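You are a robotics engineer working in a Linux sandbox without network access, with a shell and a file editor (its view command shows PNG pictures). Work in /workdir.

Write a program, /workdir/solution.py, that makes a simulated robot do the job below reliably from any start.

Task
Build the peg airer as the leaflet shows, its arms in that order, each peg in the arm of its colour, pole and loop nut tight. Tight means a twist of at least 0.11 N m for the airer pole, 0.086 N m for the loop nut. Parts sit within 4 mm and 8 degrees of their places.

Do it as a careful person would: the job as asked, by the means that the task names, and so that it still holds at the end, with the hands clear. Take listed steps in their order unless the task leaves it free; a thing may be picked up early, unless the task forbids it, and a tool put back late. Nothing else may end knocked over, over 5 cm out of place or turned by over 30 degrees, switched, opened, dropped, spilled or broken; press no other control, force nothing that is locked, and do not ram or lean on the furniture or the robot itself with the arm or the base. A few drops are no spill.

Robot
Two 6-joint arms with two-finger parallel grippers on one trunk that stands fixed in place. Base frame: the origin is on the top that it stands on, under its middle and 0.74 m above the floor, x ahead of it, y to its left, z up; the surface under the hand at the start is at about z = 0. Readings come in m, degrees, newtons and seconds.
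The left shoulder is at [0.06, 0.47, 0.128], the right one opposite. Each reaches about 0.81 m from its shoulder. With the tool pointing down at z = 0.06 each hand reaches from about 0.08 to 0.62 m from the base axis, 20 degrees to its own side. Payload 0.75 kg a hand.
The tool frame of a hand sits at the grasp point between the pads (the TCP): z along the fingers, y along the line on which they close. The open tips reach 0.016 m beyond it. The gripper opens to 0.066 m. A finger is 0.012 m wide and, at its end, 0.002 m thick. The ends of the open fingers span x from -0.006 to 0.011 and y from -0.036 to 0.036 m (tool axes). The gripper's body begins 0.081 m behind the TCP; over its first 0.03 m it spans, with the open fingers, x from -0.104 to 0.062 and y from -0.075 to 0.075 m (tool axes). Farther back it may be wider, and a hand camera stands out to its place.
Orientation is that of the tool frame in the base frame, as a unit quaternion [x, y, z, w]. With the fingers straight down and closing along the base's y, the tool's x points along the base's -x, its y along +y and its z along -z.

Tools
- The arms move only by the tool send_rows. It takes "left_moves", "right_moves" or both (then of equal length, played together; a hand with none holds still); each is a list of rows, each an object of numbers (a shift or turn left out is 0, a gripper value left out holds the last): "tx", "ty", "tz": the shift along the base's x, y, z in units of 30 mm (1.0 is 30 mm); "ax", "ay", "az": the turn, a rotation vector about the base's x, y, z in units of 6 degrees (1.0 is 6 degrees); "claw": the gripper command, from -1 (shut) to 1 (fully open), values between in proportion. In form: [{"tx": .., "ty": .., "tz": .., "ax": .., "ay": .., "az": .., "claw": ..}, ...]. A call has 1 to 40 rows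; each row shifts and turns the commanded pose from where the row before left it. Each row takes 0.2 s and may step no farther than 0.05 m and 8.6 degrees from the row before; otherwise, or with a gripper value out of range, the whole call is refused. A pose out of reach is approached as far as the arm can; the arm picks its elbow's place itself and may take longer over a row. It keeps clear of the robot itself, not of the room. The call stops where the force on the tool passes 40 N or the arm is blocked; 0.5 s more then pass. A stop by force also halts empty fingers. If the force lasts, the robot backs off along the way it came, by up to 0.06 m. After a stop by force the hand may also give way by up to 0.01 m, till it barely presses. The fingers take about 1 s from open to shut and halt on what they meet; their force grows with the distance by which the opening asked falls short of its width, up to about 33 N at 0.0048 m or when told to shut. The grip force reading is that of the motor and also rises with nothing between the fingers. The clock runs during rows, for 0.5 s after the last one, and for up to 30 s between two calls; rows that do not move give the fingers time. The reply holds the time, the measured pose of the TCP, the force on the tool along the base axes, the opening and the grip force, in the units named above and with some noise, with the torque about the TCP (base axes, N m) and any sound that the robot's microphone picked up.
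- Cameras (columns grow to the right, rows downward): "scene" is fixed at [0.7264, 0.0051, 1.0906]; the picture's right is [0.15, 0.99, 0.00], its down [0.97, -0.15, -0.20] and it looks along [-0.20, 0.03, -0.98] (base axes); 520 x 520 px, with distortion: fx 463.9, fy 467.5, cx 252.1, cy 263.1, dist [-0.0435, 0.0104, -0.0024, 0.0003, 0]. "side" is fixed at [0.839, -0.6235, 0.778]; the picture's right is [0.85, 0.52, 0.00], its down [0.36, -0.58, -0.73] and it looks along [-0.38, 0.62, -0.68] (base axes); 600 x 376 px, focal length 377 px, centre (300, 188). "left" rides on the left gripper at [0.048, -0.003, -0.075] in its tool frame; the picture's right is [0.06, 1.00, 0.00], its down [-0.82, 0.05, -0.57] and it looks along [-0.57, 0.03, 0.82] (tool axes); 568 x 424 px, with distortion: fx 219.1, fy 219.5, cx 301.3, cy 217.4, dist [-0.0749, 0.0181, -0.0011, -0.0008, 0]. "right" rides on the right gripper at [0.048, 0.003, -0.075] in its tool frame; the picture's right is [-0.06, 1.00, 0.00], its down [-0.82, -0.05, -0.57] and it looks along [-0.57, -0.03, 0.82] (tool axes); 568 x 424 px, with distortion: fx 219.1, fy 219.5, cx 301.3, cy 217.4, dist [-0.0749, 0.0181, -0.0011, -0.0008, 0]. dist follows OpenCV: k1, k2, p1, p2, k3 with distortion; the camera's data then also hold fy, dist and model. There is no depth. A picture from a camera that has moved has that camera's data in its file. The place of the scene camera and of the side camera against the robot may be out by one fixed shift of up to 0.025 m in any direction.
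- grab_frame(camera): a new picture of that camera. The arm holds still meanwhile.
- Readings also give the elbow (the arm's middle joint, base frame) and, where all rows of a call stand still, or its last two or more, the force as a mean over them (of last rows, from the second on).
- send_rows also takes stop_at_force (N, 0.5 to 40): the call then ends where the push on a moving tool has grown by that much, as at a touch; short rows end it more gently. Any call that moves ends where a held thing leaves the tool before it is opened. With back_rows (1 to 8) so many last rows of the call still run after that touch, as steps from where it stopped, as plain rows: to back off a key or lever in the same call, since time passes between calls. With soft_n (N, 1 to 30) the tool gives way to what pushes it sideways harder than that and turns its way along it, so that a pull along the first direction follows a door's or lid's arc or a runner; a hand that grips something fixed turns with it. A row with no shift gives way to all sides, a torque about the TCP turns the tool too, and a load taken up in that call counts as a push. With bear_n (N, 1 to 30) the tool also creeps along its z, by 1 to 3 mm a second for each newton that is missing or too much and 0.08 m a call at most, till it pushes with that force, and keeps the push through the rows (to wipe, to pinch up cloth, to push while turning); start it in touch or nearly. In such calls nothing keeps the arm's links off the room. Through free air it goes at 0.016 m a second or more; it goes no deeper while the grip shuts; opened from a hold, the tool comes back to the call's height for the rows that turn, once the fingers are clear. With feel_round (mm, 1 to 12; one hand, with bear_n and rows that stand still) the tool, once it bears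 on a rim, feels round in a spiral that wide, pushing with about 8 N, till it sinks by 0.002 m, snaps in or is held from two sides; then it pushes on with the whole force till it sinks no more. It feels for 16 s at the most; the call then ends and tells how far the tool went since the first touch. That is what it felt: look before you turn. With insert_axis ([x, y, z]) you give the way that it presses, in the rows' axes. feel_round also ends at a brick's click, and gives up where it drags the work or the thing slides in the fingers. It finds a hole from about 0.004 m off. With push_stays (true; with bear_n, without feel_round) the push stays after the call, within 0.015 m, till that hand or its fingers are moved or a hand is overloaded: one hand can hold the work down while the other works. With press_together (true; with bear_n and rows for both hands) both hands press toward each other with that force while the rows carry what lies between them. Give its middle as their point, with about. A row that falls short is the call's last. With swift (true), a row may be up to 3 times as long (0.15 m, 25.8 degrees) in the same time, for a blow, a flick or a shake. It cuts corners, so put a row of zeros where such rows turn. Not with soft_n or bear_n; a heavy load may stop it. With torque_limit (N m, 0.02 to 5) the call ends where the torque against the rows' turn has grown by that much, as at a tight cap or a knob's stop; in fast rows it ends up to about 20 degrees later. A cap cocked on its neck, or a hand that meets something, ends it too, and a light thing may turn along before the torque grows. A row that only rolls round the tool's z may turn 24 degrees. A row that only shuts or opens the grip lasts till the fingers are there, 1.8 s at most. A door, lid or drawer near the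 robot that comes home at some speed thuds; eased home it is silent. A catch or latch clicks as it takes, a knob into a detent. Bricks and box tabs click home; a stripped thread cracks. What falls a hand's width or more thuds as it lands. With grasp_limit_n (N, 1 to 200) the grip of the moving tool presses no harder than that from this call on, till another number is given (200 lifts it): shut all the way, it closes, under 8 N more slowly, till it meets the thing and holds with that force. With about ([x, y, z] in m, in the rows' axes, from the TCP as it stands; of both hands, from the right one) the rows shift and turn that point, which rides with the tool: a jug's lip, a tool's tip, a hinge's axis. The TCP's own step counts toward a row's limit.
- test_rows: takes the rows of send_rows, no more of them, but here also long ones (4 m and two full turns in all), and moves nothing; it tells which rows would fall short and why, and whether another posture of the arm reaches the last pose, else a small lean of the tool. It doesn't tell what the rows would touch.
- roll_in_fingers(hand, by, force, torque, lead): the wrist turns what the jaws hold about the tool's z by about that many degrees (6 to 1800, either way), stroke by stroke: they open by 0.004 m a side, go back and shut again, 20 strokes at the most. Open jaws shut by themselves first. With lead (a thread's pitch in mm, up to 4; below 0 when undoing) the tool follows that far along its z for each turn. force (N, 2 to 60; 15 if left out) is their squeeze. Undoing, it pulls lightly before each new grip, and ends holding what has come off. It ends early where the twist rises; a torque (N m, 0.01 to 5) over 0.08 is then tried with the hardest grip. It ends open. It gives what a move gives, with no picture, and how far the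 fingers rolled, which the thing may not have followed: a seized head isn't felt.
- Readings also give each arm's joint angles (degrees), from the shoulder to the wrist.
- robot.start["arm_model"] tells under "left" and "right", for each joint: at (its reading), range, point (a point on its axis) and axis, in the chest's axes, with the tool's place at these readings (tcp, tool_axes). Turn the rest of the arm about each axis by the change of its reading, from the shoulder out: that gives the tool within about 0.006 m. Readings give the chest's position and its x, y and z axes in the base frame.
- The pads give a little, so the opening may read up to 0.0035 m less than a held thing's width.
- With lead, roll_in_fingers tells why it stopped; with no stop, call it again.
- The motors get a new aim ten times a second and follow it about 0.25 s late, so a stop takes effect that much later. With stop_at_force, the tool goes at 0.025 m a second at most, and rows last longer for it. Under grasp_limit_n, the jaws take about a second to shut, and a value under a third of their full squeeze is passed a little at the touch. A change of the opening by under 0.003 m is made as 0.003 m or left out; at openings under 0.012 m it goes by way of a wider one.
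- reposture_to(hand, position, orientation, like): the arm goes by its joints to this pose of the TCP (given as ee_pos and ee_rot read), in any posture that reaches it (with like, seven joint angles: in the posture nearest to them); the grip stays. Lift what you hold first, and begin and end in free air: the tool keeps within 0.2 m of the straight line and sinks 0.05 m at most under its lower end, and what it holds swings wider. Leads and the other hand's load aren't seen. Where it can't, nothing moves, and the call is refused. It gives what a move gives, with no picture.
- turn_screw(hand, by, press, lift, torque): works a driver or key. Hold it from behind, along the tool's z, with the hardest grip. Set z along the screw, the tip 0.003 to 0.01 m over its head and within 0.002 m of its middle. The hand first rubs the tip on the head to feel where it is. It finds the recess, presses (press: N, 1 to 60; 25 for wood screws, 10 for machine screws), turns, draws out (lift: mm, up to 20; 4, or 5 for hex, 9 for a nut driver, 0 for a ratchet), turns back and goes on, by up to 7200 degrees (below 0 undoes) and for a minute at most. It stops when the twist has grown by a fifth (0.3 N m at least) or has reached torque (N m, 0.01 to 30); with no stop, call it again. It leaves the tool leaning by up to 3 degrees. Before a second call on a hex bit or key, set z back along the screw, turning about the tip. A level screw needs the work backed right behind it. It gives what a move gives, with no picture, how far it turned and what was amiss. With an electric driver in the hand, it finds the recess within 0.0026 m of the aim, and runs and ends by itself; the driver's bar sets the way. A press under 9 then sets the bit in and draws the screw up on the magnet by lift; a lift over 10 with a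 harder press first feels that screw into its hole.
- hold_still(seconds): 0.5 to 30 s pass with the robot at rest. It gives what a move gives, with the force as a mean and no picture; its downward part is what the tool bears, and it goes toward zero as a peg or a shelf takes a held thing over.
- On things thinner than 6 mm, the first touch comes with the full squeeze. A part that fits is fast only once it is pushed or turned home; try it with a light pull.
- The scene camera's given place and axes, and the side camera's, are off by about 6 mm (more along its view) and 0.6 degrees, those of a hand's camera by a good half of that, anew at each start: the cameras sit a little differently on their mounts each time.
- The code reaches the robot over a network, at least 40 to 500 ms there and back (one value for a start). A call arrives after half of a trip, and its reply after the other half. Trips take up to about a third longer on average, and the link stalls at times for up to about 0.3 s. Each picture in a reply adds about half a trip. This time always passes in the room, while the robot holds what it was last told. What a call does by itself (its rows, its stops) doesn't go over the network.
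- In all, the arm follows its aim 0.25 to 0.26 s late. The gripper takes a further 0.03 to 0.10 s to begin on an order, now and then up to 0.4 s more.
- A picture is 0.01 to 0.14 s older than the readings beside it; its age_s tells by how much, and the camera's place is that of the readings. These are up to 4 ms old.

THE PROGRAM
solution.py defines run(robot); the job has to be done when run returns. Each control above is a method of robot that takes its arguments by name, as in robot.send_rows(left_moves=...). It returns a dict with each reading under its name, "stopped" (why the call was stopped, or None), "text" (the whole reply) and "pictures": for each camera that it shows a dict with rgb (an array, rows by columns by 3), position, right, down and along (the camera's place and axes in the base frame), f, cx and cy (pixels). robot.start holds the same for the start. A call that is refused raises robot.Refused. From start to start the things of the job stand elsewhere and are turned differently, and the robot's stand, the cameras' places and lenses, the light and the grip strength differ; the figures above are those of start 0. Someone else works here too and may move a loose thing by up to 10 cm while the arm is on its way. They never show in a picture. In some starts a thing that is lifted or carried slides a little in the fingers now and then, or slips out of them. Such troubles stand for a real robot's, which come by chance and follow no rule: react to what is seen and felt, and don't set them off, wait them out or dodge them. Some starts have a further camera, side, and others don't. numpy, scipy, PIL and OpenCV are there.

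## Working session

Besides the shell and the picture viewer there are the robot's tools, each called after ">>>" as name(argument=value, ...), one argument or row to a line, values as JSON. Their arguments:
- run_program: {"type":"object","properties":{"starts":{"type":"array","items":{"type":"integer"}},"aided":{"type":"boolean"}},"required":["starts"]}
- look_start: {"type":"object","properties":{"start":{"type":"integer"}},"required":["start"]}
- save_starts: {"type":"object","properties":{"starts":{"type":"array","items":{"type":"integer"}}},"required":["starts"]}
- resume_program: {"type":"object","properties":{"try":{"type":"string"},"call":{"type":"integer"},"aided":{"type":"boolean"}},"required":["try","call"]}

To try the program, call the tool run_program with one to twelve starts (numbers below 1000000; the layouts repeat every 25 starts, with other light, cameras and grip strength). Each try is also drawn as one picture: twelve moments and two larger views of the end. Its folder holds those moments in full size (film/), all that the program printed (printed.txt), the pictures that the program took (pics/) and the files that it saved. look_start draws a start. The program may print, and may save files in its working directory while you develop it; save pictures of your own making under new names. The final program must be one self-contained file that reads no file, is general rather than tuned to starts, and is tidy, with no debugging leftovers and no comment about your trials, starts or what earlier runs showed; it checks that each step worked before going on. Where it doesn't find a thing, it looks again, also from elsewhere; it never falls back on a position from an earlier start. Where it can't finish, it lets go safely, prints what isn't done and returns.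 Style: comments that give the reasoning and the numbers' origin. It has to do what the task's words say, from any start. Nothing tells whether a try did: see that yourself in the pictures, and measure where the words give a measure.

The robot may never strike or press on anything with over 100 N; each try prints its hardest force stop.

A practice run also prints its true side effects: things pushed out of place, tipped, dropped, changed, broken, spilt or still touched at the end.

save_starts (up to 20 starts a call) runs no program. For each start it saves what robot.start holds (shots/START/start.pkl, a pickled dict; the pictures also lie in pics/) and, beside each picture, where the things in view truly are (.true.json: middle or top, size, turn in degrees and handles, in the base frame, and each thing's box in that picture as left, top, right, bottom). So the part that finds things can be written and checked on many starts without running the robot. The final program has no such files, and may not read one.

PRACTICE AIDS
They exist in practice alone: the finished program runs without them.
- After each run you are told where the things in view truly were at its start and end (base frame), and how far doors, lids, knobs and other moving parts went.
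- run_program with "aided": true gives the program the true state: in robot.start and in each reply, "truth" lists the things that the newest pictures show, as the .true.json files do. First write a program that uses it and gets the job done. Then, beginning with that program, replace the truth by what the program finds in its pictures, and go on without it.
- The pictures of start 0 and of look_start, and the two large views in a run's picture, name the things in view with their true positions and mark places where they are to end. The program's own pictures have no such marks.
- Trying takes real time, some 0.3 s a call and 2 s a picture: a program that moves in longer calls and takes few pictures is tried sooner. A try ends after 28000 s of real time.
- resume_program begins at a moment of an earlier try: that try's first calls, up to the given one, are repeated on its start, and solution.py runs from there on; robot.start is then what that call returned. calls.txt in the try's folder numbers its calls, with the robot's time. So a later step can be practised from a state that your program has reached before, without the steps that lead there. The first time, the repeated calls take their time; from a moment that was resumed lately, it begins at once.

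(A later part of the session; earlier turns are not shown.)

View /workdir/v/a.png

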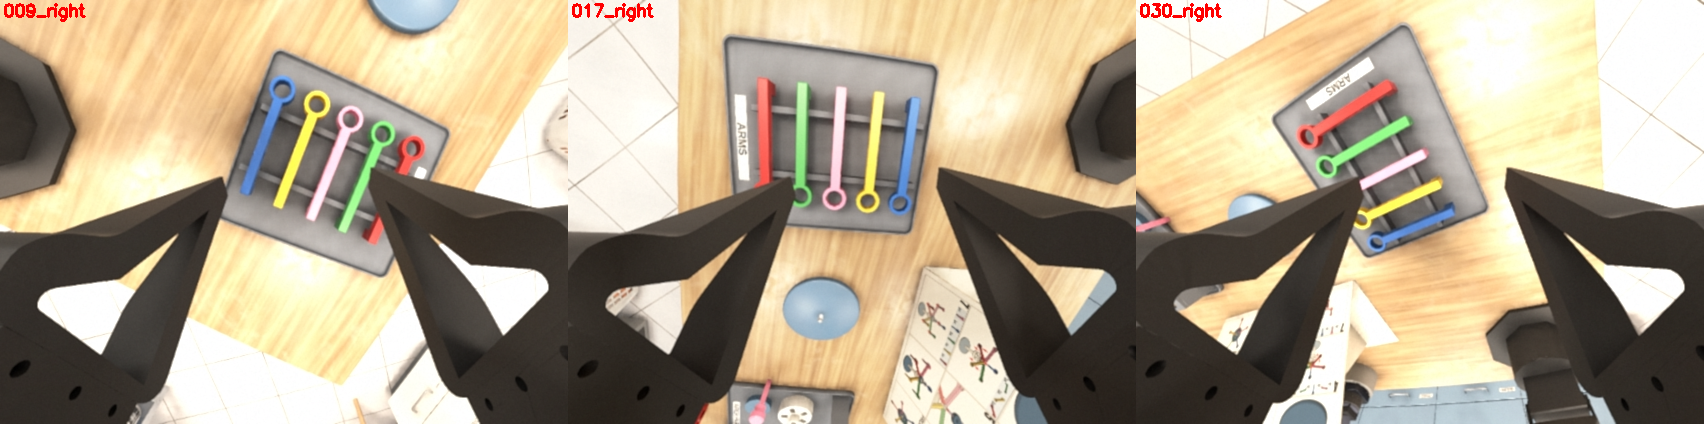

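```bash
cd /workdir && ls . src dev runs | head -120 && cat src/a_core.py
```

```text
.:
cache
dev
pics
runs
shots
solution.py
src
start0
v

dev:
aid.py
ba.py
ba2.py
base0.py
em.py
em2.py
ev_find.py
ev_fit.py
mont.py
off.py
plot.py
poses.pkl
survey_opt.py
tr.py
vis0.py
x.sh

runs:
003_start0
004_start0
005_start0
006_start0
006_start25
006_start50
007_start0
007_start1
008_start0
008_start1
009_start0
010_start0
011_start0
012_start0
013_start0
014_start0
015_start0
016_start0
017_start0
018_start0
019_start0
020_start0
021_start0
022_start0
023_start0
024_start0
025_start0
026_start0
027_start0
027_start102
027_start103
027_start25
028_start106
028_start107
028_start108
028_start109
028_start110
028_start111
028_start113
028_start114
028_start117
028_start121
028_start123
028_start124

src:
a_core.py
b_view.py
c_calib.py
d_shapes.py
e_find.py
import functools
import itertools

import cv2
import numpy as np
from scipy.spatial.transform import Rotation

MM = 1e-3
DEG = np.pi / 180
X, Y, Z = np.eye(3)


# ---------------------------------------------------------------- frames

def rx(d):
    c, s = np.cos(d * DEG), np.sin(d * DEG)
    return np.array([[1, 0, 0], [0, c, -s], [0, s, c]])


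def ry(d):
    c, s = np.cos(d * DEG), np.sin(d * DEG)
    return np.array([[c, 0, s], [0, 1, 0], [-s, 0, c]])


def rz(d):
    c, s = np.cos(d * DEG), np.sin(d * DEG)
    return np.array([[c, -s, 0], [s, c, 0], [0, 0, 1]])


def norm(v):
    return np.sqrt(np.sum(np.square(v), -1))


def unit(v):
    return v / np.maximum(norm(v), 1e-12)[..., None]


def wrap(d, period=360):
    return (d + period / 2) % period - period / 2


def bearing(v):
    return np.arctan2(v[1], v[0]) / DEG


def frame(p=(0, 0, 0), R=np.eye(3)):
    T = np.eye(4)
    T[:3, :3], T[:3, 3] = R, p
    return T


def inv(T):
    return frame(-T[:3, :3].T @ T[:3, 3], T[:3, :3].T)


def apply(T, P):
    return np.asarray(P) @ T[:3, :3].T + T[:3, 3]


def twist(x):
    """The frame of a shift x[:3] and a rotation vector x[3:]."""
    return frame(x[:3], cv2.Rodrigues(np.array(x[3:], float))[0])


def untwist(T):
    return np.r_[T[:3, 3], Rotation.from_matrix(T[:3, :3]).as_rotvec()]


def shifted(T, d):
    return frame(d) @ T


def between(A, B, t):
    turn = Rotation.from_matrix(B[:3, :3] @ A[:3, :3].T).as_rotvec()
    return frame(A[:3, 3] + (B[:3, 3] - A[:3, 3]) * t, cv2.Rodrigues(turn * t)[0] @ A[:3, :3])


def apart(A, B):
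    """Distance (m) and angle (degrees) between two frames."""
    d = untwist(inv(A) @ B)
    return norm(d[:3]), norm(d[3:]) / DEG


def pointing(heading, lean=0, roll=0):
    """Tool axes with the fingers down, their tips swung out by lean toward heading, the camera underneath."""
    return rz(heading) @ ry(180 - lean) @ rz(roll)


# ---------------------------------------------------------------- the arms

UPPER_ARM, FOREARM, HAND = np.array([0.05955, 0, 0.3]), 0.3, 0.1997
LOWEST = np.array([-175, -104, 2, -175, -105, -175.])
HIGHEST = np.array([175, 70, 178, 175, 126, 175.])
PLAY = np.array([0.15, 1.35, 0.3, 0.12, 0.35, 0.33])
OPEN = 0.066


class Arm:
    def __init__(self, robot, name, first):
        self.robot, self.name = robot, name
        self.sign = -1 if name == 'left' else 1
        self.shoulder = np.array([0.06, -0.47 * self.sign, 0.128])
        self.cal, self.mount = np.zeros(17), None
        self.sag = np.array([0, 1.5, 0, 0, 0.3, 0.])
        self.way = np.zeros(6)
        self.read(first)
        self.aim = self.goal = self.q

    def chain(self, q):
        R0 = rz(q[0])
        R1 = R0 @ ry(q[1])
        R2 = R1 @ ry(q[2])
        R3 = R2 @ rz(q[3])
        R = R3 @ ry(q[4]) @ rz(q[5])
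        elbow = self.shoulder + R1 @ UPPER_ARM
        wrist = elbow + R2[:, 2] * FOREARM
        pivots = np.array([self.shoulder, self.shoulder, elbow, wrist, wrist, wrist])
        axes = np.array([Z, R1[:, 1], R2[:, 1], R3[:, 2], R3[:, 1], R[:, 2]])
        return frame(wrist + R[:, 2] * HAND, R), pivots, axes

    def nominal(self, q):
        return self.chain(q)[0]

    def stand(self, cal):
        return frame(self.shoulder) @ twist(np.r_[cal[:5], 0]) @ frame(-self.shoulder)

    def tool(self, q=None, cal=None):
        q, cal = self.q if q is None else q, self.cal if cal is None else cal
        return self.stand(cal) @ self.nominal(q + cal[5:11] / DEG)

    def camera(self, q, cal=None):
        cal = self.cal if cal is None else cal
        return self.tool(q, cal) @ self.mount @ twist(cal[11:])

    def joints(self, T, near=None, reach=0.601):
        T = inv(self.stand(self.cal)) @ T
        w = T[:3, 3] - T[:3, 2] * HAND - self.shoulder
        if not 0.15 < norm(w) < reach:
            return None
        upper, crook = norm(UPPER_ARM), np.arctan2(UPPER_ARM[0], UPPER_ARM[2])
        bend = np.arccos((w @ w - upper ** 2 - FOREARM ** 2) / (2 * upper * FOREARM))
        lift = np.arctan2(norm(w[:2]), w[2]) - np.arctan2(FOREARM * np.sin(bend), upper + FOREARM * np.cos(bend))
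        M = (rz(bearing(w)) @ ry((lift + bend) / DEG)).T @ T[:3, :3]
        ways = [np.array([bearing(w), (lift - crook) / DEG, (bend + crook) / DEG, bearing(s * M[:2, 2]),
                          s * np.arccos(np.clip(M[2, 2], -1, 1)) / DEG, bearing(s * M[2, :2] * [-1, 1])])
                - self.cal[5:11] / DEG for s in (1, -1)]
        q = min(ways, key=lambda q: abs(q[3] - (0 if near is None else near[3])))
        return q if np.all((q > LOWEST + 3) & (q < HIGHEST - 3)) else None

    def read(self, reply):
        self.reply = reply
        s = self.sign
        q = np.array(reply[self.name + '_joint angles'])[[0, 1, 3, 4, 5, 6]] * [s, 1, 1, s, 1, s]
        T, pivots, axes = self.chain(q)
        turn = Rotation.from_quat(reply[self.name + '_ee_rot']) * Rotation.from_matrix(T[:3, :3].T)
        miss = np.r_[(reply[self.name + '_ee_pos'] - T[:3, 3]) / 1e-4, turn.as_rotvec() / 1e-3, np.zeros(6)]
        J = np.r_[np.cross(axes, T[:3, 3] - pivots).T * DEG / 1e-4, axes.T * DEG / 1e-3, np.eye(6) / 0.03]
        self.q = q + np.linalg.lstsq(J, miss, rcond=None)[0]
        self.width = reply[self.name + '_gripper_width']

    def send(self, rows, **options):
        for i in range(0, len(rows), 40):
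            self.read(self.robot.send_rows(**{self.name + '_moves': rows[i:i + 40]}, **options))
            if self.reply['stopped'] or 'now the measured' in self.reply['text']:
                note('STOP', self.reply['stopped'], self.reply['text'].split('clock')[0])
                self.aim = self.goal = self.q
                return False
        return True

    def steer(self, aims, rest=0, **options):
        rows = []
        for aim in aims:
            A, B = self.nominal(self.aim), self.nominal(aim)
            shift, turn = B[:3, 3] - A[:3, 3], Rotation.from_matrix(B[:3, :3] @ A[:3, :3].T).as_rotvec(degrees=True)
            n = int(max(norm(shift) / 0.048, norm(turn) / 8.4)) + 1
            rows += [dict(zip(('tx', 'ty', 'tz', 'ax', 'ay', 'az'), (np.r_[shift / 0.03, turn / 6] / n).tolist()))] * n
            self.aim = aim
        return self.send(rows + [{'tx': 0.0}] * rest, **options)

    def follow(self, path, learn=0.7, **options):
        aims = []
        before = self.q if learn else self.goal
        for q in path:
            self.way = np.clip(self.way + (q - before) / 0.1, -1, 1)
            aims.append(q - self.sag + self.way * PLAY)
            before = q
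        self.goal = path[-1]
        done = self.steer(aims, 2, **options)
        if done:
            self.sag += learn * np.clip(self.q - self.goal, -1.5, 1.5)
        return done

    def anchor(self):
        self.aim = self.q - self.sag
        T = self.nominal(self.aim)
        self.read(self.robot.reposture_to(hand=self.name, position=T[:3, 3].tolist(),
                                          orientation=Rotation.from_matrix(T[:3, :3]).as_quat().tolist(),
                                          like=list(self.reply[self.name + '_joint angles'])))
        self.goal, self.way = self.q, np.zeros(6)

    def swing(self, q, pace=3.0):
        n = int(np.max(np.abs(q - self.q) / [1, 1, 1.5, 2.5, 2.5, 2.5]) / pace) + 2
        t = np.arange(1, n + 1) / n
        return self.follow(self.q + (q - self.q) * (t - 0.8 * np.sin(2 * np.pi * t) / (2 * np.pi))[:, None])

    def straight(self, A, B, near, step):
        distance, angle = apart(A, B)
        n = int(max(distance / step, angle / 6)) + 1
        path = []
        for k in range(1, n + 1):
            near = self.joints(between(A, B, k / n), near, 0.604)
            if near is None:
                return None
            path.append(near)
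        return path

    def line(self, T, step=0.012, learn=0.7, **options):
        return self.follow(self.straight(self.tool(self.q if learn else self.goal), T, self.q, step), learn, **options)

    def joint_step(self, shift, turn=(0, 0, 0), point=(0, 0, 0)):
        T, pivots, axes = self.chain(self.q)
        return np.linalg.solve(np.r_[np.cross(axes, apply(T, point) - pivots).T, axes.T] * DEG, np.r_[shift, turn])

    def sink(self, depth, rows=1, rest=1):
        step = depth / norm(self.tool()[:2, 3] - self.shoulder[:2]) / DEG
        slack = (np.sign(step) - self.way[1]) * PLAY[1] * 0.85
        self.way[1] = np.sign(step)
        return self.steer([self.aim + np.eye(6)[1] * (slack + step * k / rows) for k in range(1, rows + 1)], rest)

    def settle(self, T, point=(0, 0, 0), across=0.7 * MM, height=2 * MM, tries=14):
        for k in range(tries):
            miss = apply(T, point) - apply(self.tool(), point)
            if abs(miss[2]) > height:
                self.sink(-0.7 * miss[2])
            elif norm(miss[:2]) > across:
                self.steer([self.aim + self.joint_step(0.7 * miss * [1, 1, 0])], 1)
            else:
                break
        note('settle', k, (apply(self.tool(), point) - apply(T, point)) / MM)

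    def seat(self, point, place, rim, floor, press=7 * MM, widest=4 * MM):
        here = apply(self.tool(), point)
        place = np.array(place[:2])
        wanted = here[2]
        radius, phase, offset = 0, 0, np.zeros(3)
        per_metre = np.eye(6)[1] / norm(here[:2] - self.shoulder[:2]) / DEG
        slack = (1 - self.way[1]) * PLAY[1] * 0.85 * np.eye(6)[1]
        self.way[1] = 1
        trace = []
        for _ in range(90):
            inside = here[2] < rim - 4 * MM
            stalled = here[2] - wanted > press
            if stalled and (here[2] < floor + 2 * MM or radius > widest):
                break
            if inside:
                place += 0.3 * (here[:2] - place)
            aim = self.aim + slack + self.joint_step(np.r_[place - here[:2], 0] * (0.25 if stalled else 0.5))
            slack = 0
            if stalled:
                radius = max(radius + 0.1 * MM, 1.0 * MM)
                aims = []
                for _ in range(2):
                    phase += 50
                    aim = aim + self.joint_step(rz(phase) @ X * radius - offset)
                    offset = rz(phase) @ X * radius
                    aims.append(aim)
            else:
                radius = 0
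                room = min(wanted, here[2]) - (floor if inside else rim)
                if room > 14 * MM and here[2] - wanted < 3 * MM:
                    wanted -= 6 * MM
                    aims = [aim + self.joint_step(-6 * MM * Z * k / 2) for k in (1, 2)]
                else:
                    wanted -= 2.5 * MM
                    aims = [aim + per_metre * 2.5 * MM]
            if not self.steer(aims):
                break
            here = apply(self.tool(), point)
            wanted = min(wanted, here[2])
            trace.append(np.round(np.r_[here[:2] - place, here[2] - rim, radius] / MM, 1).tolist())
        note('seat', len(trace), *trace[:3], '..', *trace[3:-1:3], trace[-1])
        self.steer([self.aim - per_metre * (here[2] - wanted) - self.joint_step(offset)])
        return here[2]

    def jaws(self, width, force=200):
        self.send([{'claw': float(np.clip(2 * width / OPEN - 1, -1, 1))}], grasp_limit_n=force)
        return self.width
```

```bash
cd /workdir && cat src/b_view.py src/c_calib.py
```

```text
# ---------------------------------------------------------------- pictures

# Corners of one finger in mm: the tool's x, the distance from the pad's face, the tool's z.
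BLADE = np.array([(8, 0.5, 16.5), (8, 3, 16.5), (-1, 0.5, 16), (-1, 3, 16), (20, 7, -37), (20, 22, -37),
                  (-28, 7, -54), (-28, 22, -54), (-25, 8, -70), (20, 8, -70)]) * MM
KNUCKLE = np.array([(x, y, z) for x, z in ((12, -33), (20, -37), (23, -44), (22, -70), (0, -70)) for y in (8, 33)]) * MM


def fingers(corners, width):
    return [(corners + Y * width / 2) * [1, side, 1] for side in (1, -1)]


class View:
    def __init__(self, arm, picture):
        self.arm, self.rgb, self.width = arm, np.ascontiguousarray(picture['rgb']), arm.width
        self.focal = np.array([picture['f'], picture.get('fy', picture['f'])])
        self.centre = np.array([picture['cx'], picture['cy']])
        self.lens = np.array(picture.get('dist', np.zeros(5)), float)
        u, _, v = np.linalg.svd(np.c_[picture['right'], picture['down'], picture['along']])
        given = frame(picture['position'], u @ v)
        before = arm.nominal(arm.q)
        if arm.mount is None:
            arm.mount = inv(before) @ given
        crept = untwist(inv(before) @ given @ inv(arm.mount))
        self.q = arm.q + arm.joint_step(before[:3, :3] @ crept[:3], before[:3, :3] @ crept[3:])
        self.place()
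        dark = self.rgb[(self.clear == 0) & (self.rgb.max(2) < 110) & (self.rgb.max(2) > 20)].mean(0)
        self.gain = np.float32((dark.mean() * np.array([1.04, 1, 0.98]) / dark) ** 0.85)
        self.smooth = cv2.GaussianBlur(self.rgb, (0, 0), 0.6)

    def colours(self, uv):
        return sample(self.smooth, uv) * self.gain

    def shows(self, uv):
        return sample(self.clear, uv) > 0

    def place(self):
        self.T = self.arm.camera(self.q)
        hidden = np.zeros(self.rgb.shape[:2], np.uint8)
        for corners in fingers(BLADE, self.width) + fingers(KNUCKLE, self.width):
            C = apply(inv(self.T) @ self.arm.tool(self.q), corners)
            C = C[cv2.convexHull(np.float32(C[:, :2] / C[:, 2:]), returnPoints=False).ravel()]
            outline = np.linspace(C, np.roll(C, -1, 0), 8, axis=1).reshape(-1, 3)
            cv2.fillPoly(hidden, [np.int32(self.pixels(outline))], 1)
        hidden[0] = hidden[-8:] = hidden[:, 0] = hidden[:, -1] = 1
        self.clear = 1 - cv2.dilate(hidden, np.ones((7, 7)))

    def pixels(self, C):
        x, y = np.moveaxis(C[..., :2] / np.maximum(C[..., 2:], MM), -1, 0)
        k1, k2, p1, p2, k3 = self.lens
        r = np.minimum(x * x + y * y, 5)
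        g = 1 + r * (k1 + r * (k2 + r * k3)) + np.clip(2 * (p1 * y + p2 * x), -0.1, 0.1)
        return np.stack([x * g + p2 * r, y * g + p1 * r], -1) * self.focal + self.centre

    def project(self, P):
        return self.pixels(apply(inv(self.T), P))

    def rays(self, uv):
        K = np.array([[self.focal[0], 0, self.centre[0]], [0, self.focal[1], self.centre[1]], [0, 0, 1]])
        flat = cv2.undistortPointsIter(np.reshape(uv, (-1, 1, 2)).astype(float), K, self.lens, None, None, (1, 20, 0))
        return unit(np.c_[flat[:, 0], np.ones(len(flat))])


def sample(image, uv):
    shape = uv.shape[:-1] + image.shape[2:]
    if not uv.size:
        return np.zeros(shape)
    return cv2.remap(image, np.float32(np.clip(uv, -9, 9999)).reshape(len(uv), -1, 2), None, cv2.INTER_LINEAR).reshape(shape)


COLOURS = ('red', 'yellow', 'green', 'blue', 'pink')
# hue, how strictly it is held to, and the saturations between which a pixel comes to count
HUES = {'red': (0, 4, 0.04, 0.16), 'yellow': (87, 1.2, 0.045, 0.12), 'green': (140, 1.5, 0.02, 0.09),
        'blue': (237, 1.5, 0.085, 0.15), 'pink': (-38, 0.7, 0.002, 0.03), 'slate': (228, 1.2, 0.018, 0.055)}


def likeness(colour, rgb, graded=False):
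    r, g, b = np.moveaxis(rgb + 6, -1, 0)
    u, v = (r - g) / (r + g + b), (g - b) / (r + g + b)
    if colour == 'white':
        return np.maximum(1 + 1.5 * np.log(np.minimum(r, b) / 255) - 4 * np.hypot(u, v), -1)
    if colour == 'grey':
        like = 1.4 - np.hypot(u + 0.012, v + 0.02) / 0.06
        return like if graded else np.clip(like, 0, 1)
    hue, strict, none, full = HUES[colour]
    c, s = float(np.cos(hue * DEG)), float(np.sin(hue * DEG))
    tint = c * u + s * v - strict * abs(c * v - s * u)
    if graded:
        return np.maximum(tint, 0) / full * (r + g + b) / 500
    like = np.clip((tint - none) / (full - none), 0, 1)
    deeper = {'pink': 'red', 'slate': 'blue'}.get(colour)
    return like * (1 - likeness(deeper, rgb)) if deeper else like


# ---------------------------------------------------------------- self-calibration

CAL_SPREAD = np.r_[np.full(3, 5 * MM), np.array([0.5, 0.5, 1, 1, 1, 3, 2, 3]) * DEG, np.full(3, 4 * MM), np.full(3, 0.35 * DEG)]


def bare_wood(view):
    r, g, b = np.moveaxis(np.log(cv2.blur(view.rgb, (3, 3)) * view.gain + 1), 2, 0)
    return cv2.erode(np.uint8((abs(g - b - 0.22) < 0.13) & (abs(r - g - 0.11) < 0.14)) & view.clear, np.ones((9, 9)))


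def matched_rays(views):
    sift, found = cv2.SIFT_create(1200, contrastThreshold=0.012), []
    for view in views:
        points, marks = sift.detectAndCompute(cv2.cvtColor(view.rgb, cv2.COLOR_RGB2GRAY), view.clear)
        uv = np.array([p.pt for p in points]) - 0.25
        found.append((view.rays(uv), np.sqrt(marks / marks.sum(1, keepdims=True)), sample(bare_wood(view), uv) > 0))
    which, rays, wooden = [], [], []
    for i, j in itertools.combinations(range(len(views)), 2):
        gap = 1 - found[i][1] @ found[j][1].T
        best, nearest = gap.argmin(1), np.partition(gap, 1, axis=1)
        sure = (nearest[:, 0] < 0.6 * nearest[:, 1]) & (gap.argmin(0)[best] == np.arange(len(best)))
        which += [(i, j)] * sure.sum()
        rays.append(np.stack([found[i][0][sure], found[j][0][best[sure]]], 1))
        wooden.append(found[i][2][sure] & found[j][2][best[sure]])
    return np.array(which), np.concatenate(rays), np.concatenate(wooden)


def calibrate(arms, views, M=None):
    which, rays, wooden = M or matched_rays(views)
    spread = np.tile(CAL_SPREAD, 2)

    def meet(x):
        cal = dict(zip(arms, (x * spread).reshape(2, -1)))
        T = np.array([view.arm.camera(view.q, cal[view.arm]) for view in views])
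        a, b = np.einsum('nkij,nkj->kni', T[which, :3, :3], rays)
        start, end = T[which.T, :3, 3]
        base = end - start
        skew = np.sum(base * np.cross(a, b), 1) / np.hypot(norm(np.cross(base, a)), norm(np.cross(base, b)))
        on_top = start + a * (start[:, 2] / np.maximum(-a[:, 2], 0.1))[:, None]
        off_top = np.sum(unit(on_top - end) * unit(np.cross(b, np.cross(base, b))), 1) / np.sqrt(2)
        across = np.cross(a, b)
        depth = np.sum(np.cross(base, b) * across, 1) / np.maximum(np.sum(across ** 2, 1), 1e-9)
        return np.r_[skew, off_top] * views[0].focal[0], start + a * depth[:, None], depth, norm(across)

    x = np.zeros(len(spread))
    for scale in (12, 8, 6, 4, 3, 2, 1.5, 1, 1, 1, 0.7, 0.7, 0.7, 0.5, 0.5, 0.5, 0.5, 0.5):
        miss, points, depth, parallax = meet(x)
        n = len(points)
        weight = (depth > 0.1) / (1 + (miss[:n] / scale / 2) ** 2) ** 2
        flat = np.zeros(n)
        if scale <= 1:
            good = (weight > 0.5) & (parallax > 0.15) & (abs(points[:, 2]) < 0.03) & wooden
            normal, offset = main_plane(points[good], 0)
            flat = weight * good / (1 + ((points @ normal - offset) / (3 * MM)) ** 2) ** 2
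        weight = np.r_[weight, flat]
        J = np.array([meet(x + step)[0] - miss for step in np.eye(len(x)) * 1e-3]).T / 1e-3
        x -= np.linalg.solve(J.T @ (J * weight[:, None]) + np.eye(len(x)) * (2*scale) ** 2, J.T @ (weight * miss) + x * (2*scale) ** 2)
    for arm, cal in zip(arms, (x * spread).reshape(2, -1)):
        arm.cal = cal
    for view in views:
        view.place()
    note('matches', n, (weight[:n] > 0.5).sum(), (flat > 0.3).sum(), np.median(abs(miss[:n])))
    return points[(weight[:n] > 0.5) & (parallax > 0.15)]


def main_plane(P, slope):
    """The plane (upward normal, offset) that most of the points lie in, of about that slope in degrees."""
    three = P[np.random.default_rng(0).integers(len(P), size=(400, 3))]
    normals = unit(np.cross(three[:, 1] - three[:, 0], three[:, 2] - three[:, 0]))
    near = abs(P @ normals.T - np.sum(normals * three[:, 0], 1)) < 2.5 * MM
    P = P[near[:, np.argmax(near.sum(0) * (abs(np.arccos(abs(normals[:, 2])) / DEG - slope) < 5))]]
    normal = np.linalg.eigh(np.cov(P.T))[1][:, 0]
    normal *= np.sign(normal[2])
    return normal, normal @ P.mean(0)
```

```bash
cd /workdir && cat src/d_shapes.py src/e_find.py
```

```text
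# ---------------------------------------------------------------- shapes

def joined(pieces):
    """Pieces of outline as four arrays: points, tangents and the normals of the two faces that meet there."""
    return [np.concatenate(column) for column in zip(*[np.broadcast_arrays(*piece) for piece in pieces])]


def spaced(length, pitch=5 * MM):
    """Fractions along an edge, as a column, that keep off its corners."""
    n = int(np.clip(length / pitch, 3, 24))
    return np.arange(1, n + 1)[:, None] / (n + 1)


def circle(n):
    a = (np.arange(n) + 0.5) * 2 * np.pi / n
    return np.c_[np.cos(a), np.sin(a), np.zeros(n)]


class Round:
    """An upright cylinder, tube or cone; sizes in mm."""

    def __init__(self, radius, low, high, top=None, bore=0, x=0):
        self.radius, self.low, self.high, self.bore, self.middle = radius * MM, low * MM, high * MM, bore * MM, X * x * MM
        self.slope = 0 if top is None else (top - radius) / (high - low)

    def radius_at(self, z):
        return self.radius + self.slope * (z - self.low)

    def distance(self, P):
        out, z = norm(P[..., :2] - self.middle[:2]), P[..., 2]
        d = np.maximum((out - self.radius_at(z)) / np.hypot(1, self.slope), np.maximum(self.low - z, z - self.high))
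        return np.maximum(d, self.bore - out) if self.bore else d

    def edges(self, eye):
        U = circle(int(20 + 800 * self.radius))
        pieces = []
        for z, face in ((self.low, -Z), (self.high, Z)):
            pieces.append((self.middle + U * self.radius_at(z) + Z * z, np.cross(Z, U), unit(U - self.slope * Z), face))
            if self.bore:
                pieces.append((self.middle + U * self.bore + Z * z, np.cross(Z, U), -U, face))
        z = self.low + (self.high - self.low) * spaced(self.high - self.low)
        graze = np.arccos(np.clip(self.radius_at(eye[2]) / norm((eye - self.middle)[:2]), -1, 1)) / DEG
        for side in (1, -1):
            u = rz(bearing(eye - self.middle) + side * graze) @ X
            P = self.middle + u * self.radius_at(z) + Z * z
            normal, bend = unit(u - self.slope * Z), 0.02 * unit(eye - P)
            pieces.append((P, unit(Z + self.slope * u), normal + bend, normal - bend))
        return joined(pieces)


class Block:
    def __init__(self, low, high, axes=np.eye(3)):
        self.middle, self.half, self.axes = np.add(high, low) * MM / 2, np.subtract(high, low) * MM / 2, axes

    def distance(self, P):
        return (abs(P @ self.axes - self.middle) - self.half).max(-1)

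    def edges(self, eye):
        pieces = [(self.middle + self.half * (a * (2 * spaced(2 * a @ self.half) - 1) + i * b + j * c), a, i * b, j * c)
                  for a, b, c in ((X, Y, Z), (Y, Z, X), (Z, X, Y)) for i in (1, -1) for j in (1, -1)]
        return [column @ self.axes.T for column in joined(pieces)]


class Pocket(Block):
    def edges(self, eye):
        P, along, a, b = super().edges(eye)
        mouth = (a + b)[:, 2] > 0
        inward = Z - (a + b)[mouth]
        return P[mouth] - Z * MM, along[mouth], Z + 0.01 * inward, 0.01 * inward - Z


class Loop:
    def __init__(self, radius, wire, height):
        self.radius, self.wire, self.height = radius * MM, wire * MM, height * MM

    def distance(self, P):
        return np.hypot(np.hypot(P[..., 0], P[..., 2] - self.height) - self.radius, P[..., 1]) - self.wire

    def edges(self, eye):
        U = circle(32)[:, [0, 2, 1]]
        core, along = U * self.radius + Z * self.height, np.cross(Y, U)
        sight = unit(eye - core)
        return joined([(core + self.wire * n, along, n + 0.1 * sight, n - 0.1 * sight)
                       for n in (unit(np.cross(along, sight)), unit(np.cross(sight, along)))])


def rim(x, y):
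    return [Block((-a, b - 4, 0), (a, b, 9), rz(turn)) for a, b, turn in ((x, y, 0), (y, x, 90), (x, y, 180), (y, x, 270))]


SHAPES = {
    'foot': ([Round(68, 0, 10.7)], [Round(68, 10.7, 21, top=16), Round(4, 21, 32)]),
    'pole': ([Round(11, 0, 90.5)], [Round(6, 90, 140), Round(4, 140, 152)]),
    'hub': ([Round(36, 0, 24)] + [Pocket((15.35, -5, -1), (29.3, 5, 25), rz(72 * k)) for k in range(5)],
            [Round(11.3, 24, 37)]),
    'arm': ([Block((-6.5, -6, 18), (115, 6, 32)), Block((-6.5, -4.5, 0), (6.5, 4.5, 18)),
             Round(14.6, 18, 32, bore=10.2, x=127.5)], []),
    'disc': ([Round(26, 0, 12)], []),
    'nut': ([Round(13, 0, 14), Loop(14.6, 3.6, 31)], []),
    'peg': ([Round(13, 64.5, 75), Round(9.5, 50, 64.5), Round(4.3, 0, 50, top=7)], []),
    'parts tray': ([Block((-135, -120, 0), (135, 120, 4)), Block((-120, -110, 68), (-85, 110, 74))] + rim(135, 120),
                   [Block((-120, y, 0), (-85, y + 6, 70)) for y in (-110, 104)]),
    'arm tray': ([Block((-135, -120, 0), (135, 120, 4))] + rim(135, 120),
                 [Block((-122, y, 0), (100, y + 8, 24)) for y in (-44, 36)]),
    'leaflet': ([Block((-210, 0, -8), (210, 303, 0))], []),
}


class Body:
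    def __init__(self, kind, colour, T=None):
        self.kind, self.colour, self.T = kind, colour, T
        self.drawn, unseen = SHAPES[kind]
        self.solids = [solid for solid in self.drawn + unseen if not isinstance(solid, Pocket)]

    def __str__(self):
        return f'{self.colour} {self.kind}'

    def distance(self, P):
        P = apply(inv(self.T), P)
        return np.min([solid.distance(P) for solid in self.solids], 0)

    def outline(self, view, others=()):
        """The points of the outline that the view can show, and the way out of the body at each."""
        eye, R = view.T[:3, 3], self.T[:3, :3]
        edges = [solid.edges(apply(inv(self.T), eye)) for solid in self.drawn]
        mouth = np.concatenate([np.full(len(e[0]), isinstance(s, Pocket)) for s, e in zip(self.drawn, edges)])
        P, along, a, b = [column @ R.T for column in joined(edges)]
        P += self.T[:3, 3]
        sight = unit(eye - P)
        out = unit(np.cross(along, sight))
        out *= np.sign(np.sum(out * (a + b), 1))[:, None]
        keep = (np.sum(a * sight, 1) * np.sum(b * sight, 1) < 0) & view.shows(view.project(P))
        P, along, out, sight, mouth = P[keep], along[keep], out[keep], sight[keep], mouth[keep]
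        beside = (P + 0.3 * MM * np.where(mouth[:, None], R[:, 2], out))[:, None]
        ray = sight[:, None] * (np.r_[0:4, 4:40:3, 40:160:6] * MM)[:, None]
        keep = (self.distance(beside + ray).min(1) > 0) & (mouth | (self.distance(beside - ray).min(1) > 0))
        for other in others:
            if other is not self and norm(other.T[:3, 3] - self.T[:3, 3]) < 0.25:
                keep &= other.distance(beside + ray[:, 4:]).min(1) > 0
        return P[keep], along[keep], out[keep]


def edge_search(view, uv, normal, colour, reach):
    steps = np.arange(-reach - 2, reach + 2.1, 0.5)
    line = uv[:, None] + normal[:, None] * steps[:, None]
    profile = np.mean([view.colours(line + k * normal[:, None, ::-1] * [-1, 1]) for k in (-1, 0, 1)], 0)
    change = norm(profile[:, 2:] - profile[:, :-2])[:, 2:-2]
    like = likeness(colour, profile, graded=True)
    before, here, after, steps = change[:, :-2], change[:, 1:-1], change[:, 2:], steps[4:-4]
    worth = (here >= before) * (here > after) * here / (here + 10) * np.clip(like[:, :-8] - like[:, 8:], 0, 1)
    pick = np.arange(len(uv)), (worth * np.exp(-0.5 * (steps / reach) ** 2)).argmax(1)
    bulge = np.maximum(2 * here - before - after, 1e-6)
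    return steps[pick[1]] + 0.25 * np.clip((after - before) / bulge, -1, 1)[pick], worth[pick]


def fit(body, views, spread, others=(), pivot=None, reaches=(8, 5, 3, 2)):
    start = body.T
    pivot = frame(start[:3, 3]) if pivot is None else pivot
    spread = np.array(spread) * np.repeat([MM, DEG], 3)
    x = np.zeros(6)
    for reach in reaches:
        rows, misses, worths = [np.zeros((0, 6))], [[]], [[]]
        for view in views:
            P, along, out = body.outline(view, others)
            if len(P) < 5:
                continue
            uv = view.project(P)
            slope = (view.project(P[:, None] + np.eye(3) * 1e-4) - uv[:, None]) / 1e-4
            normal = unit(np.einsum('ni,nij->nj', along, slope))[:, ::-1] * [-1, 1]
            pull = np.einsum('nij,nj->ni', slope, normal)
            side = np.sign(np.sum(pull * out, 1))[:, None]
            miss, worth = edge_search(view, uv, normal * side, body.colour, reach)
            rows.append(side * np.c_[pull @ pivot[:3, :3], np.cross(P - pivot[:3, 3], pull) @ pivot[:3, :3]] * spread)
            misses.append(miss), worths.append(worth)
        J, miss, worth = np.concatenate(rows), np.concatenate(misses), np.concatenate(worths)
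        step = np.zeros(6)
        for _ in range(5):
            weight = worth / (1 + ((miss - J @ step) / (reach / 4)) ** 2)
            step = np.linalg.solve(J.T @ (J * weight[:, None]) + 2*np.eye(6), J.T @ (weight * miss) - 2*x)
        x += step
        body.T = pivot @ twist(x * spread) @ inv(pivot) @ start
    return np.sum((abs(miss - J @ step) < 1.2) & (worth > 0.08)) / (len(miss) + 5), len(miss)


# ---------------------------------------------------------------- finding things

CELL = 3 * MM
# How each thing can rest: its pose, the turns about the vertical worth trying, and how far it may tilt (degrees).
RESTS = {
    'foot': [(frame(), [0], 0.1)],
    'pole': [(frame(Z * 4 * MM), [0], 0.3)],
    'hub': [(frame(Z * 4 * MM), range(0, 72, 9), 0.3)],
    'disc': [(frame(Z * 4 * MM), [0], 0.3)],
    'nut': [(frame(Z * 4 * MM), range(0, 180, 20), 0.3)],
    'arm': [(frame(Z * 6 * MM), range(0, 360, 6), 0.5)],
    'peg': [(frame(), [0], 0.5), (frame(Z * 13 * MM, ry(88)), range(0, 360, 15), 8)],
    'parts tray': [(frame(), range(0, 360, 4), 0.05)],
    'arm tray': [(frame(), range(-90, 90, 4), 0.05)],
}


def layers(body, views, others, ground):
    """A function of height: how much of the body's colour the views agree on, over each ground cell."""
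    images = []
    for view in views:
        clear = np.float32(view.clear)
        for other in others:
            if other is not body and (other.colour == body.colour or other.kind == 'leaflet'):
                C = apply(inv(view.T), other.outline(view)[0])
                C = C[C[:, 2] > 0.03]
                if len(C) > 2:
                    cv2.fillConvexPoly(clear, cv2.convexHull(np.int32(view.pixels(C))), 0)
        images.append(np.dstack([likeness(body.colour, view.smooth * view.gain) * clear, clear]))

    @functools.cache
    def layer(height):
        total = np.full(ground.shape[:2] + (2,), [0, 0.15])
        for view, image in zip(views, images):
            C = apply(inv(view.T), ground + Z * height)
            total += sample(image, view.pixels(C)) * ((C[..., 2] > 0.03) / (1 + (norm(C) / 0.4) ** 6))[..., None]
        return np.float32(total[..., 0] / total[..., 1])
    return layer


def slices(body, pose):
    """Level slices through a resting body as matched filters: positive in it, negative in a band round it."""
    extent = apply(pose, np.concatenate([solid.edges(X + Z)[0] for solid in body.drawn]))
    n = int(norm(extent[:, :2]).max() / CELL) + 5
    heights = np.arange(2 * MM, extent[:, 2].max(), 7 * MM)
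    z, x, y = np.meshgrid(heights, *[np.arange(-n, n + 1) * CELL] * 2, indexing='ij')
    P = apply(inv(pose), np.stack([x, y, z], -1))
    inside = np.zeros(z.shape, np.float32)
    for solid in body.drawn:
        inside[solid.distance(P) < 0] = not isinstance(solid, Pocket)
    grown = lambda cells: np.array([cv2.dilate(level, cv2.getStructuringElement(cv2.MORPH_ELLIPSE, (7, 7))) for level in cells])
    band = grown(inside) * (1 - np.maximum.accumulate(inside))
    inside *= grown(band)
    return [(h, level) for h, level in zip(heights, inside / inside.sum() - 0.8 * band / band.sum()) if level.any()], n


def find(body, views, others, low, high):
    """Looks for the body between two corners of the table and gives it the best pose; returns its support."""
    x, y = np.meshgrid(np.arange(low[0], high[0], CELL), np.arange(low[1], high[1], CELL), indexing='ij')
    ground = np.dstack([x, y, 0 * x])
    layer = layers(body, views, others, ground)
    guesses = []
    for pose, turns, tilt in RESTS[body.kind]:
        filters, n = slices(body, pose)
        scores = np.array([sum(cv2.filter2D(layer(h), -1, cv2.warpAffine(level, cv2.getRotationMatrix2D((n, n), turn, 1), level.shape),
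                                            borderType=cv2.BORDER_REPLICATE) for h, level in filters) for turn in turns])
        for _ in range(3):
            k, i, j = np.unravel_index(scores.argmax(), scores.shape)
            guesses.append((scores[k, i, j], frame(ground[i, j], rz(turns[k])) @ pose, tilt))
            scores[:, norm(ground - ground[i, j]) < 0.02] = -1
    top = max(guess[0] for guess in guesses)
    best, before = (0, 0, body.T), body.T
    for score, body.T, tilt in guesses:
        if score > max(0.6 * top, 0.05):
            near = sorted((view for view in views if len(body.outline(view, others)[0]) > 12),
                          key=lambda view: norm(view.T[:3, 3] - body.T[:3, 3]))[:7]
            support = fit(body, near, (8, 8, 3, tilt, tilt, 8), others)[0]
            best = max(best, (support + 0.5 * score / top, support, body.T), key=lambda b: b[0])
            DBG.append((round(float(score), 2), round(float(support), 2)))
    body.T = best[2] if best[1] > 0.5 else before
    return best[1]


def read_leaflet(points, views):
    """The leaflet as a body, and the arms' colours in its figure from above, anticlockwise."""
    normal, offset = main_plane(points[(abs(points - [0.2, 0, 0.16]) < [0.2, 0.35, 0.13]).all(1)], 60)
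    across = unit(np.cross(Z, normal))
    sheet = frame(X * offset / normal[0], np.c_[across, np.cross(normal, across), normal])
    x, y = np.meshgrid(np.arange(-350, 351), np.arange(110))
    pages, sharpness = [], []
    for view in views:
        C = apply(inv(view.T) @ sheet, np.dstack([x, y, 0 * x]) * MM)
        uv = view.pixels(C)
        seen = view.shows(uv) & (C[..., 2] > 0)
        page = np.float32(np.log(view.colours(uv) + 5))
        pages.append(page - cv2.blur(cv2.dilate(cv2.blur(page, (5, 5)), np.ones((41, 41))), (21, 21)))
        sharpness.append(seen * (view.T[:3, 3] @ normal - offset) / norm(C) ** 2)
    page = np.median(np.take_along_axis(np.array(pages), np.argsort(sharpness, 0)[-3:, ..., None], 0), 0)
    x, y = np.meshgrid(*[np.arange(-39, 40)] * 2)
    out, turn = np.hypot(x, y), np.arctan2(y, x) / DEG + 90
    spokes = (abs(wrap(turn, 72)) * DEG * out < 3) & (abs(out - 29) < 9)
    match = cv2.matchTemplate(np.float32(-page.mean(2)), np.float32(spokes * 0.6 + (out < 16)), cv2.TM_CCOEFF_NORMED)
    _, score, _, (i, j) = cv2.minMaxLoc(match)
    inks = [page[j:j + 79, i:i + 79][spokes & (abs(wrap(turn - 72 * k)) < 36)].mean(0) for k in range(5)]
    hues = np.array([bearing([r - g, g - b]) for r, g, b in inks])
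    order = min(itertools.permutations(COLOURS), key=lambda order: norm(wrap(hues - [HUES[c][0] for c in order])))
    note('leaflet', score, j, hues, order)
    if score < 0.6:
        return None, None
    return Body('leaflet', 'paper', sheet @ frame(X * (i + 39 - 350 - 133) * MM)), order
```

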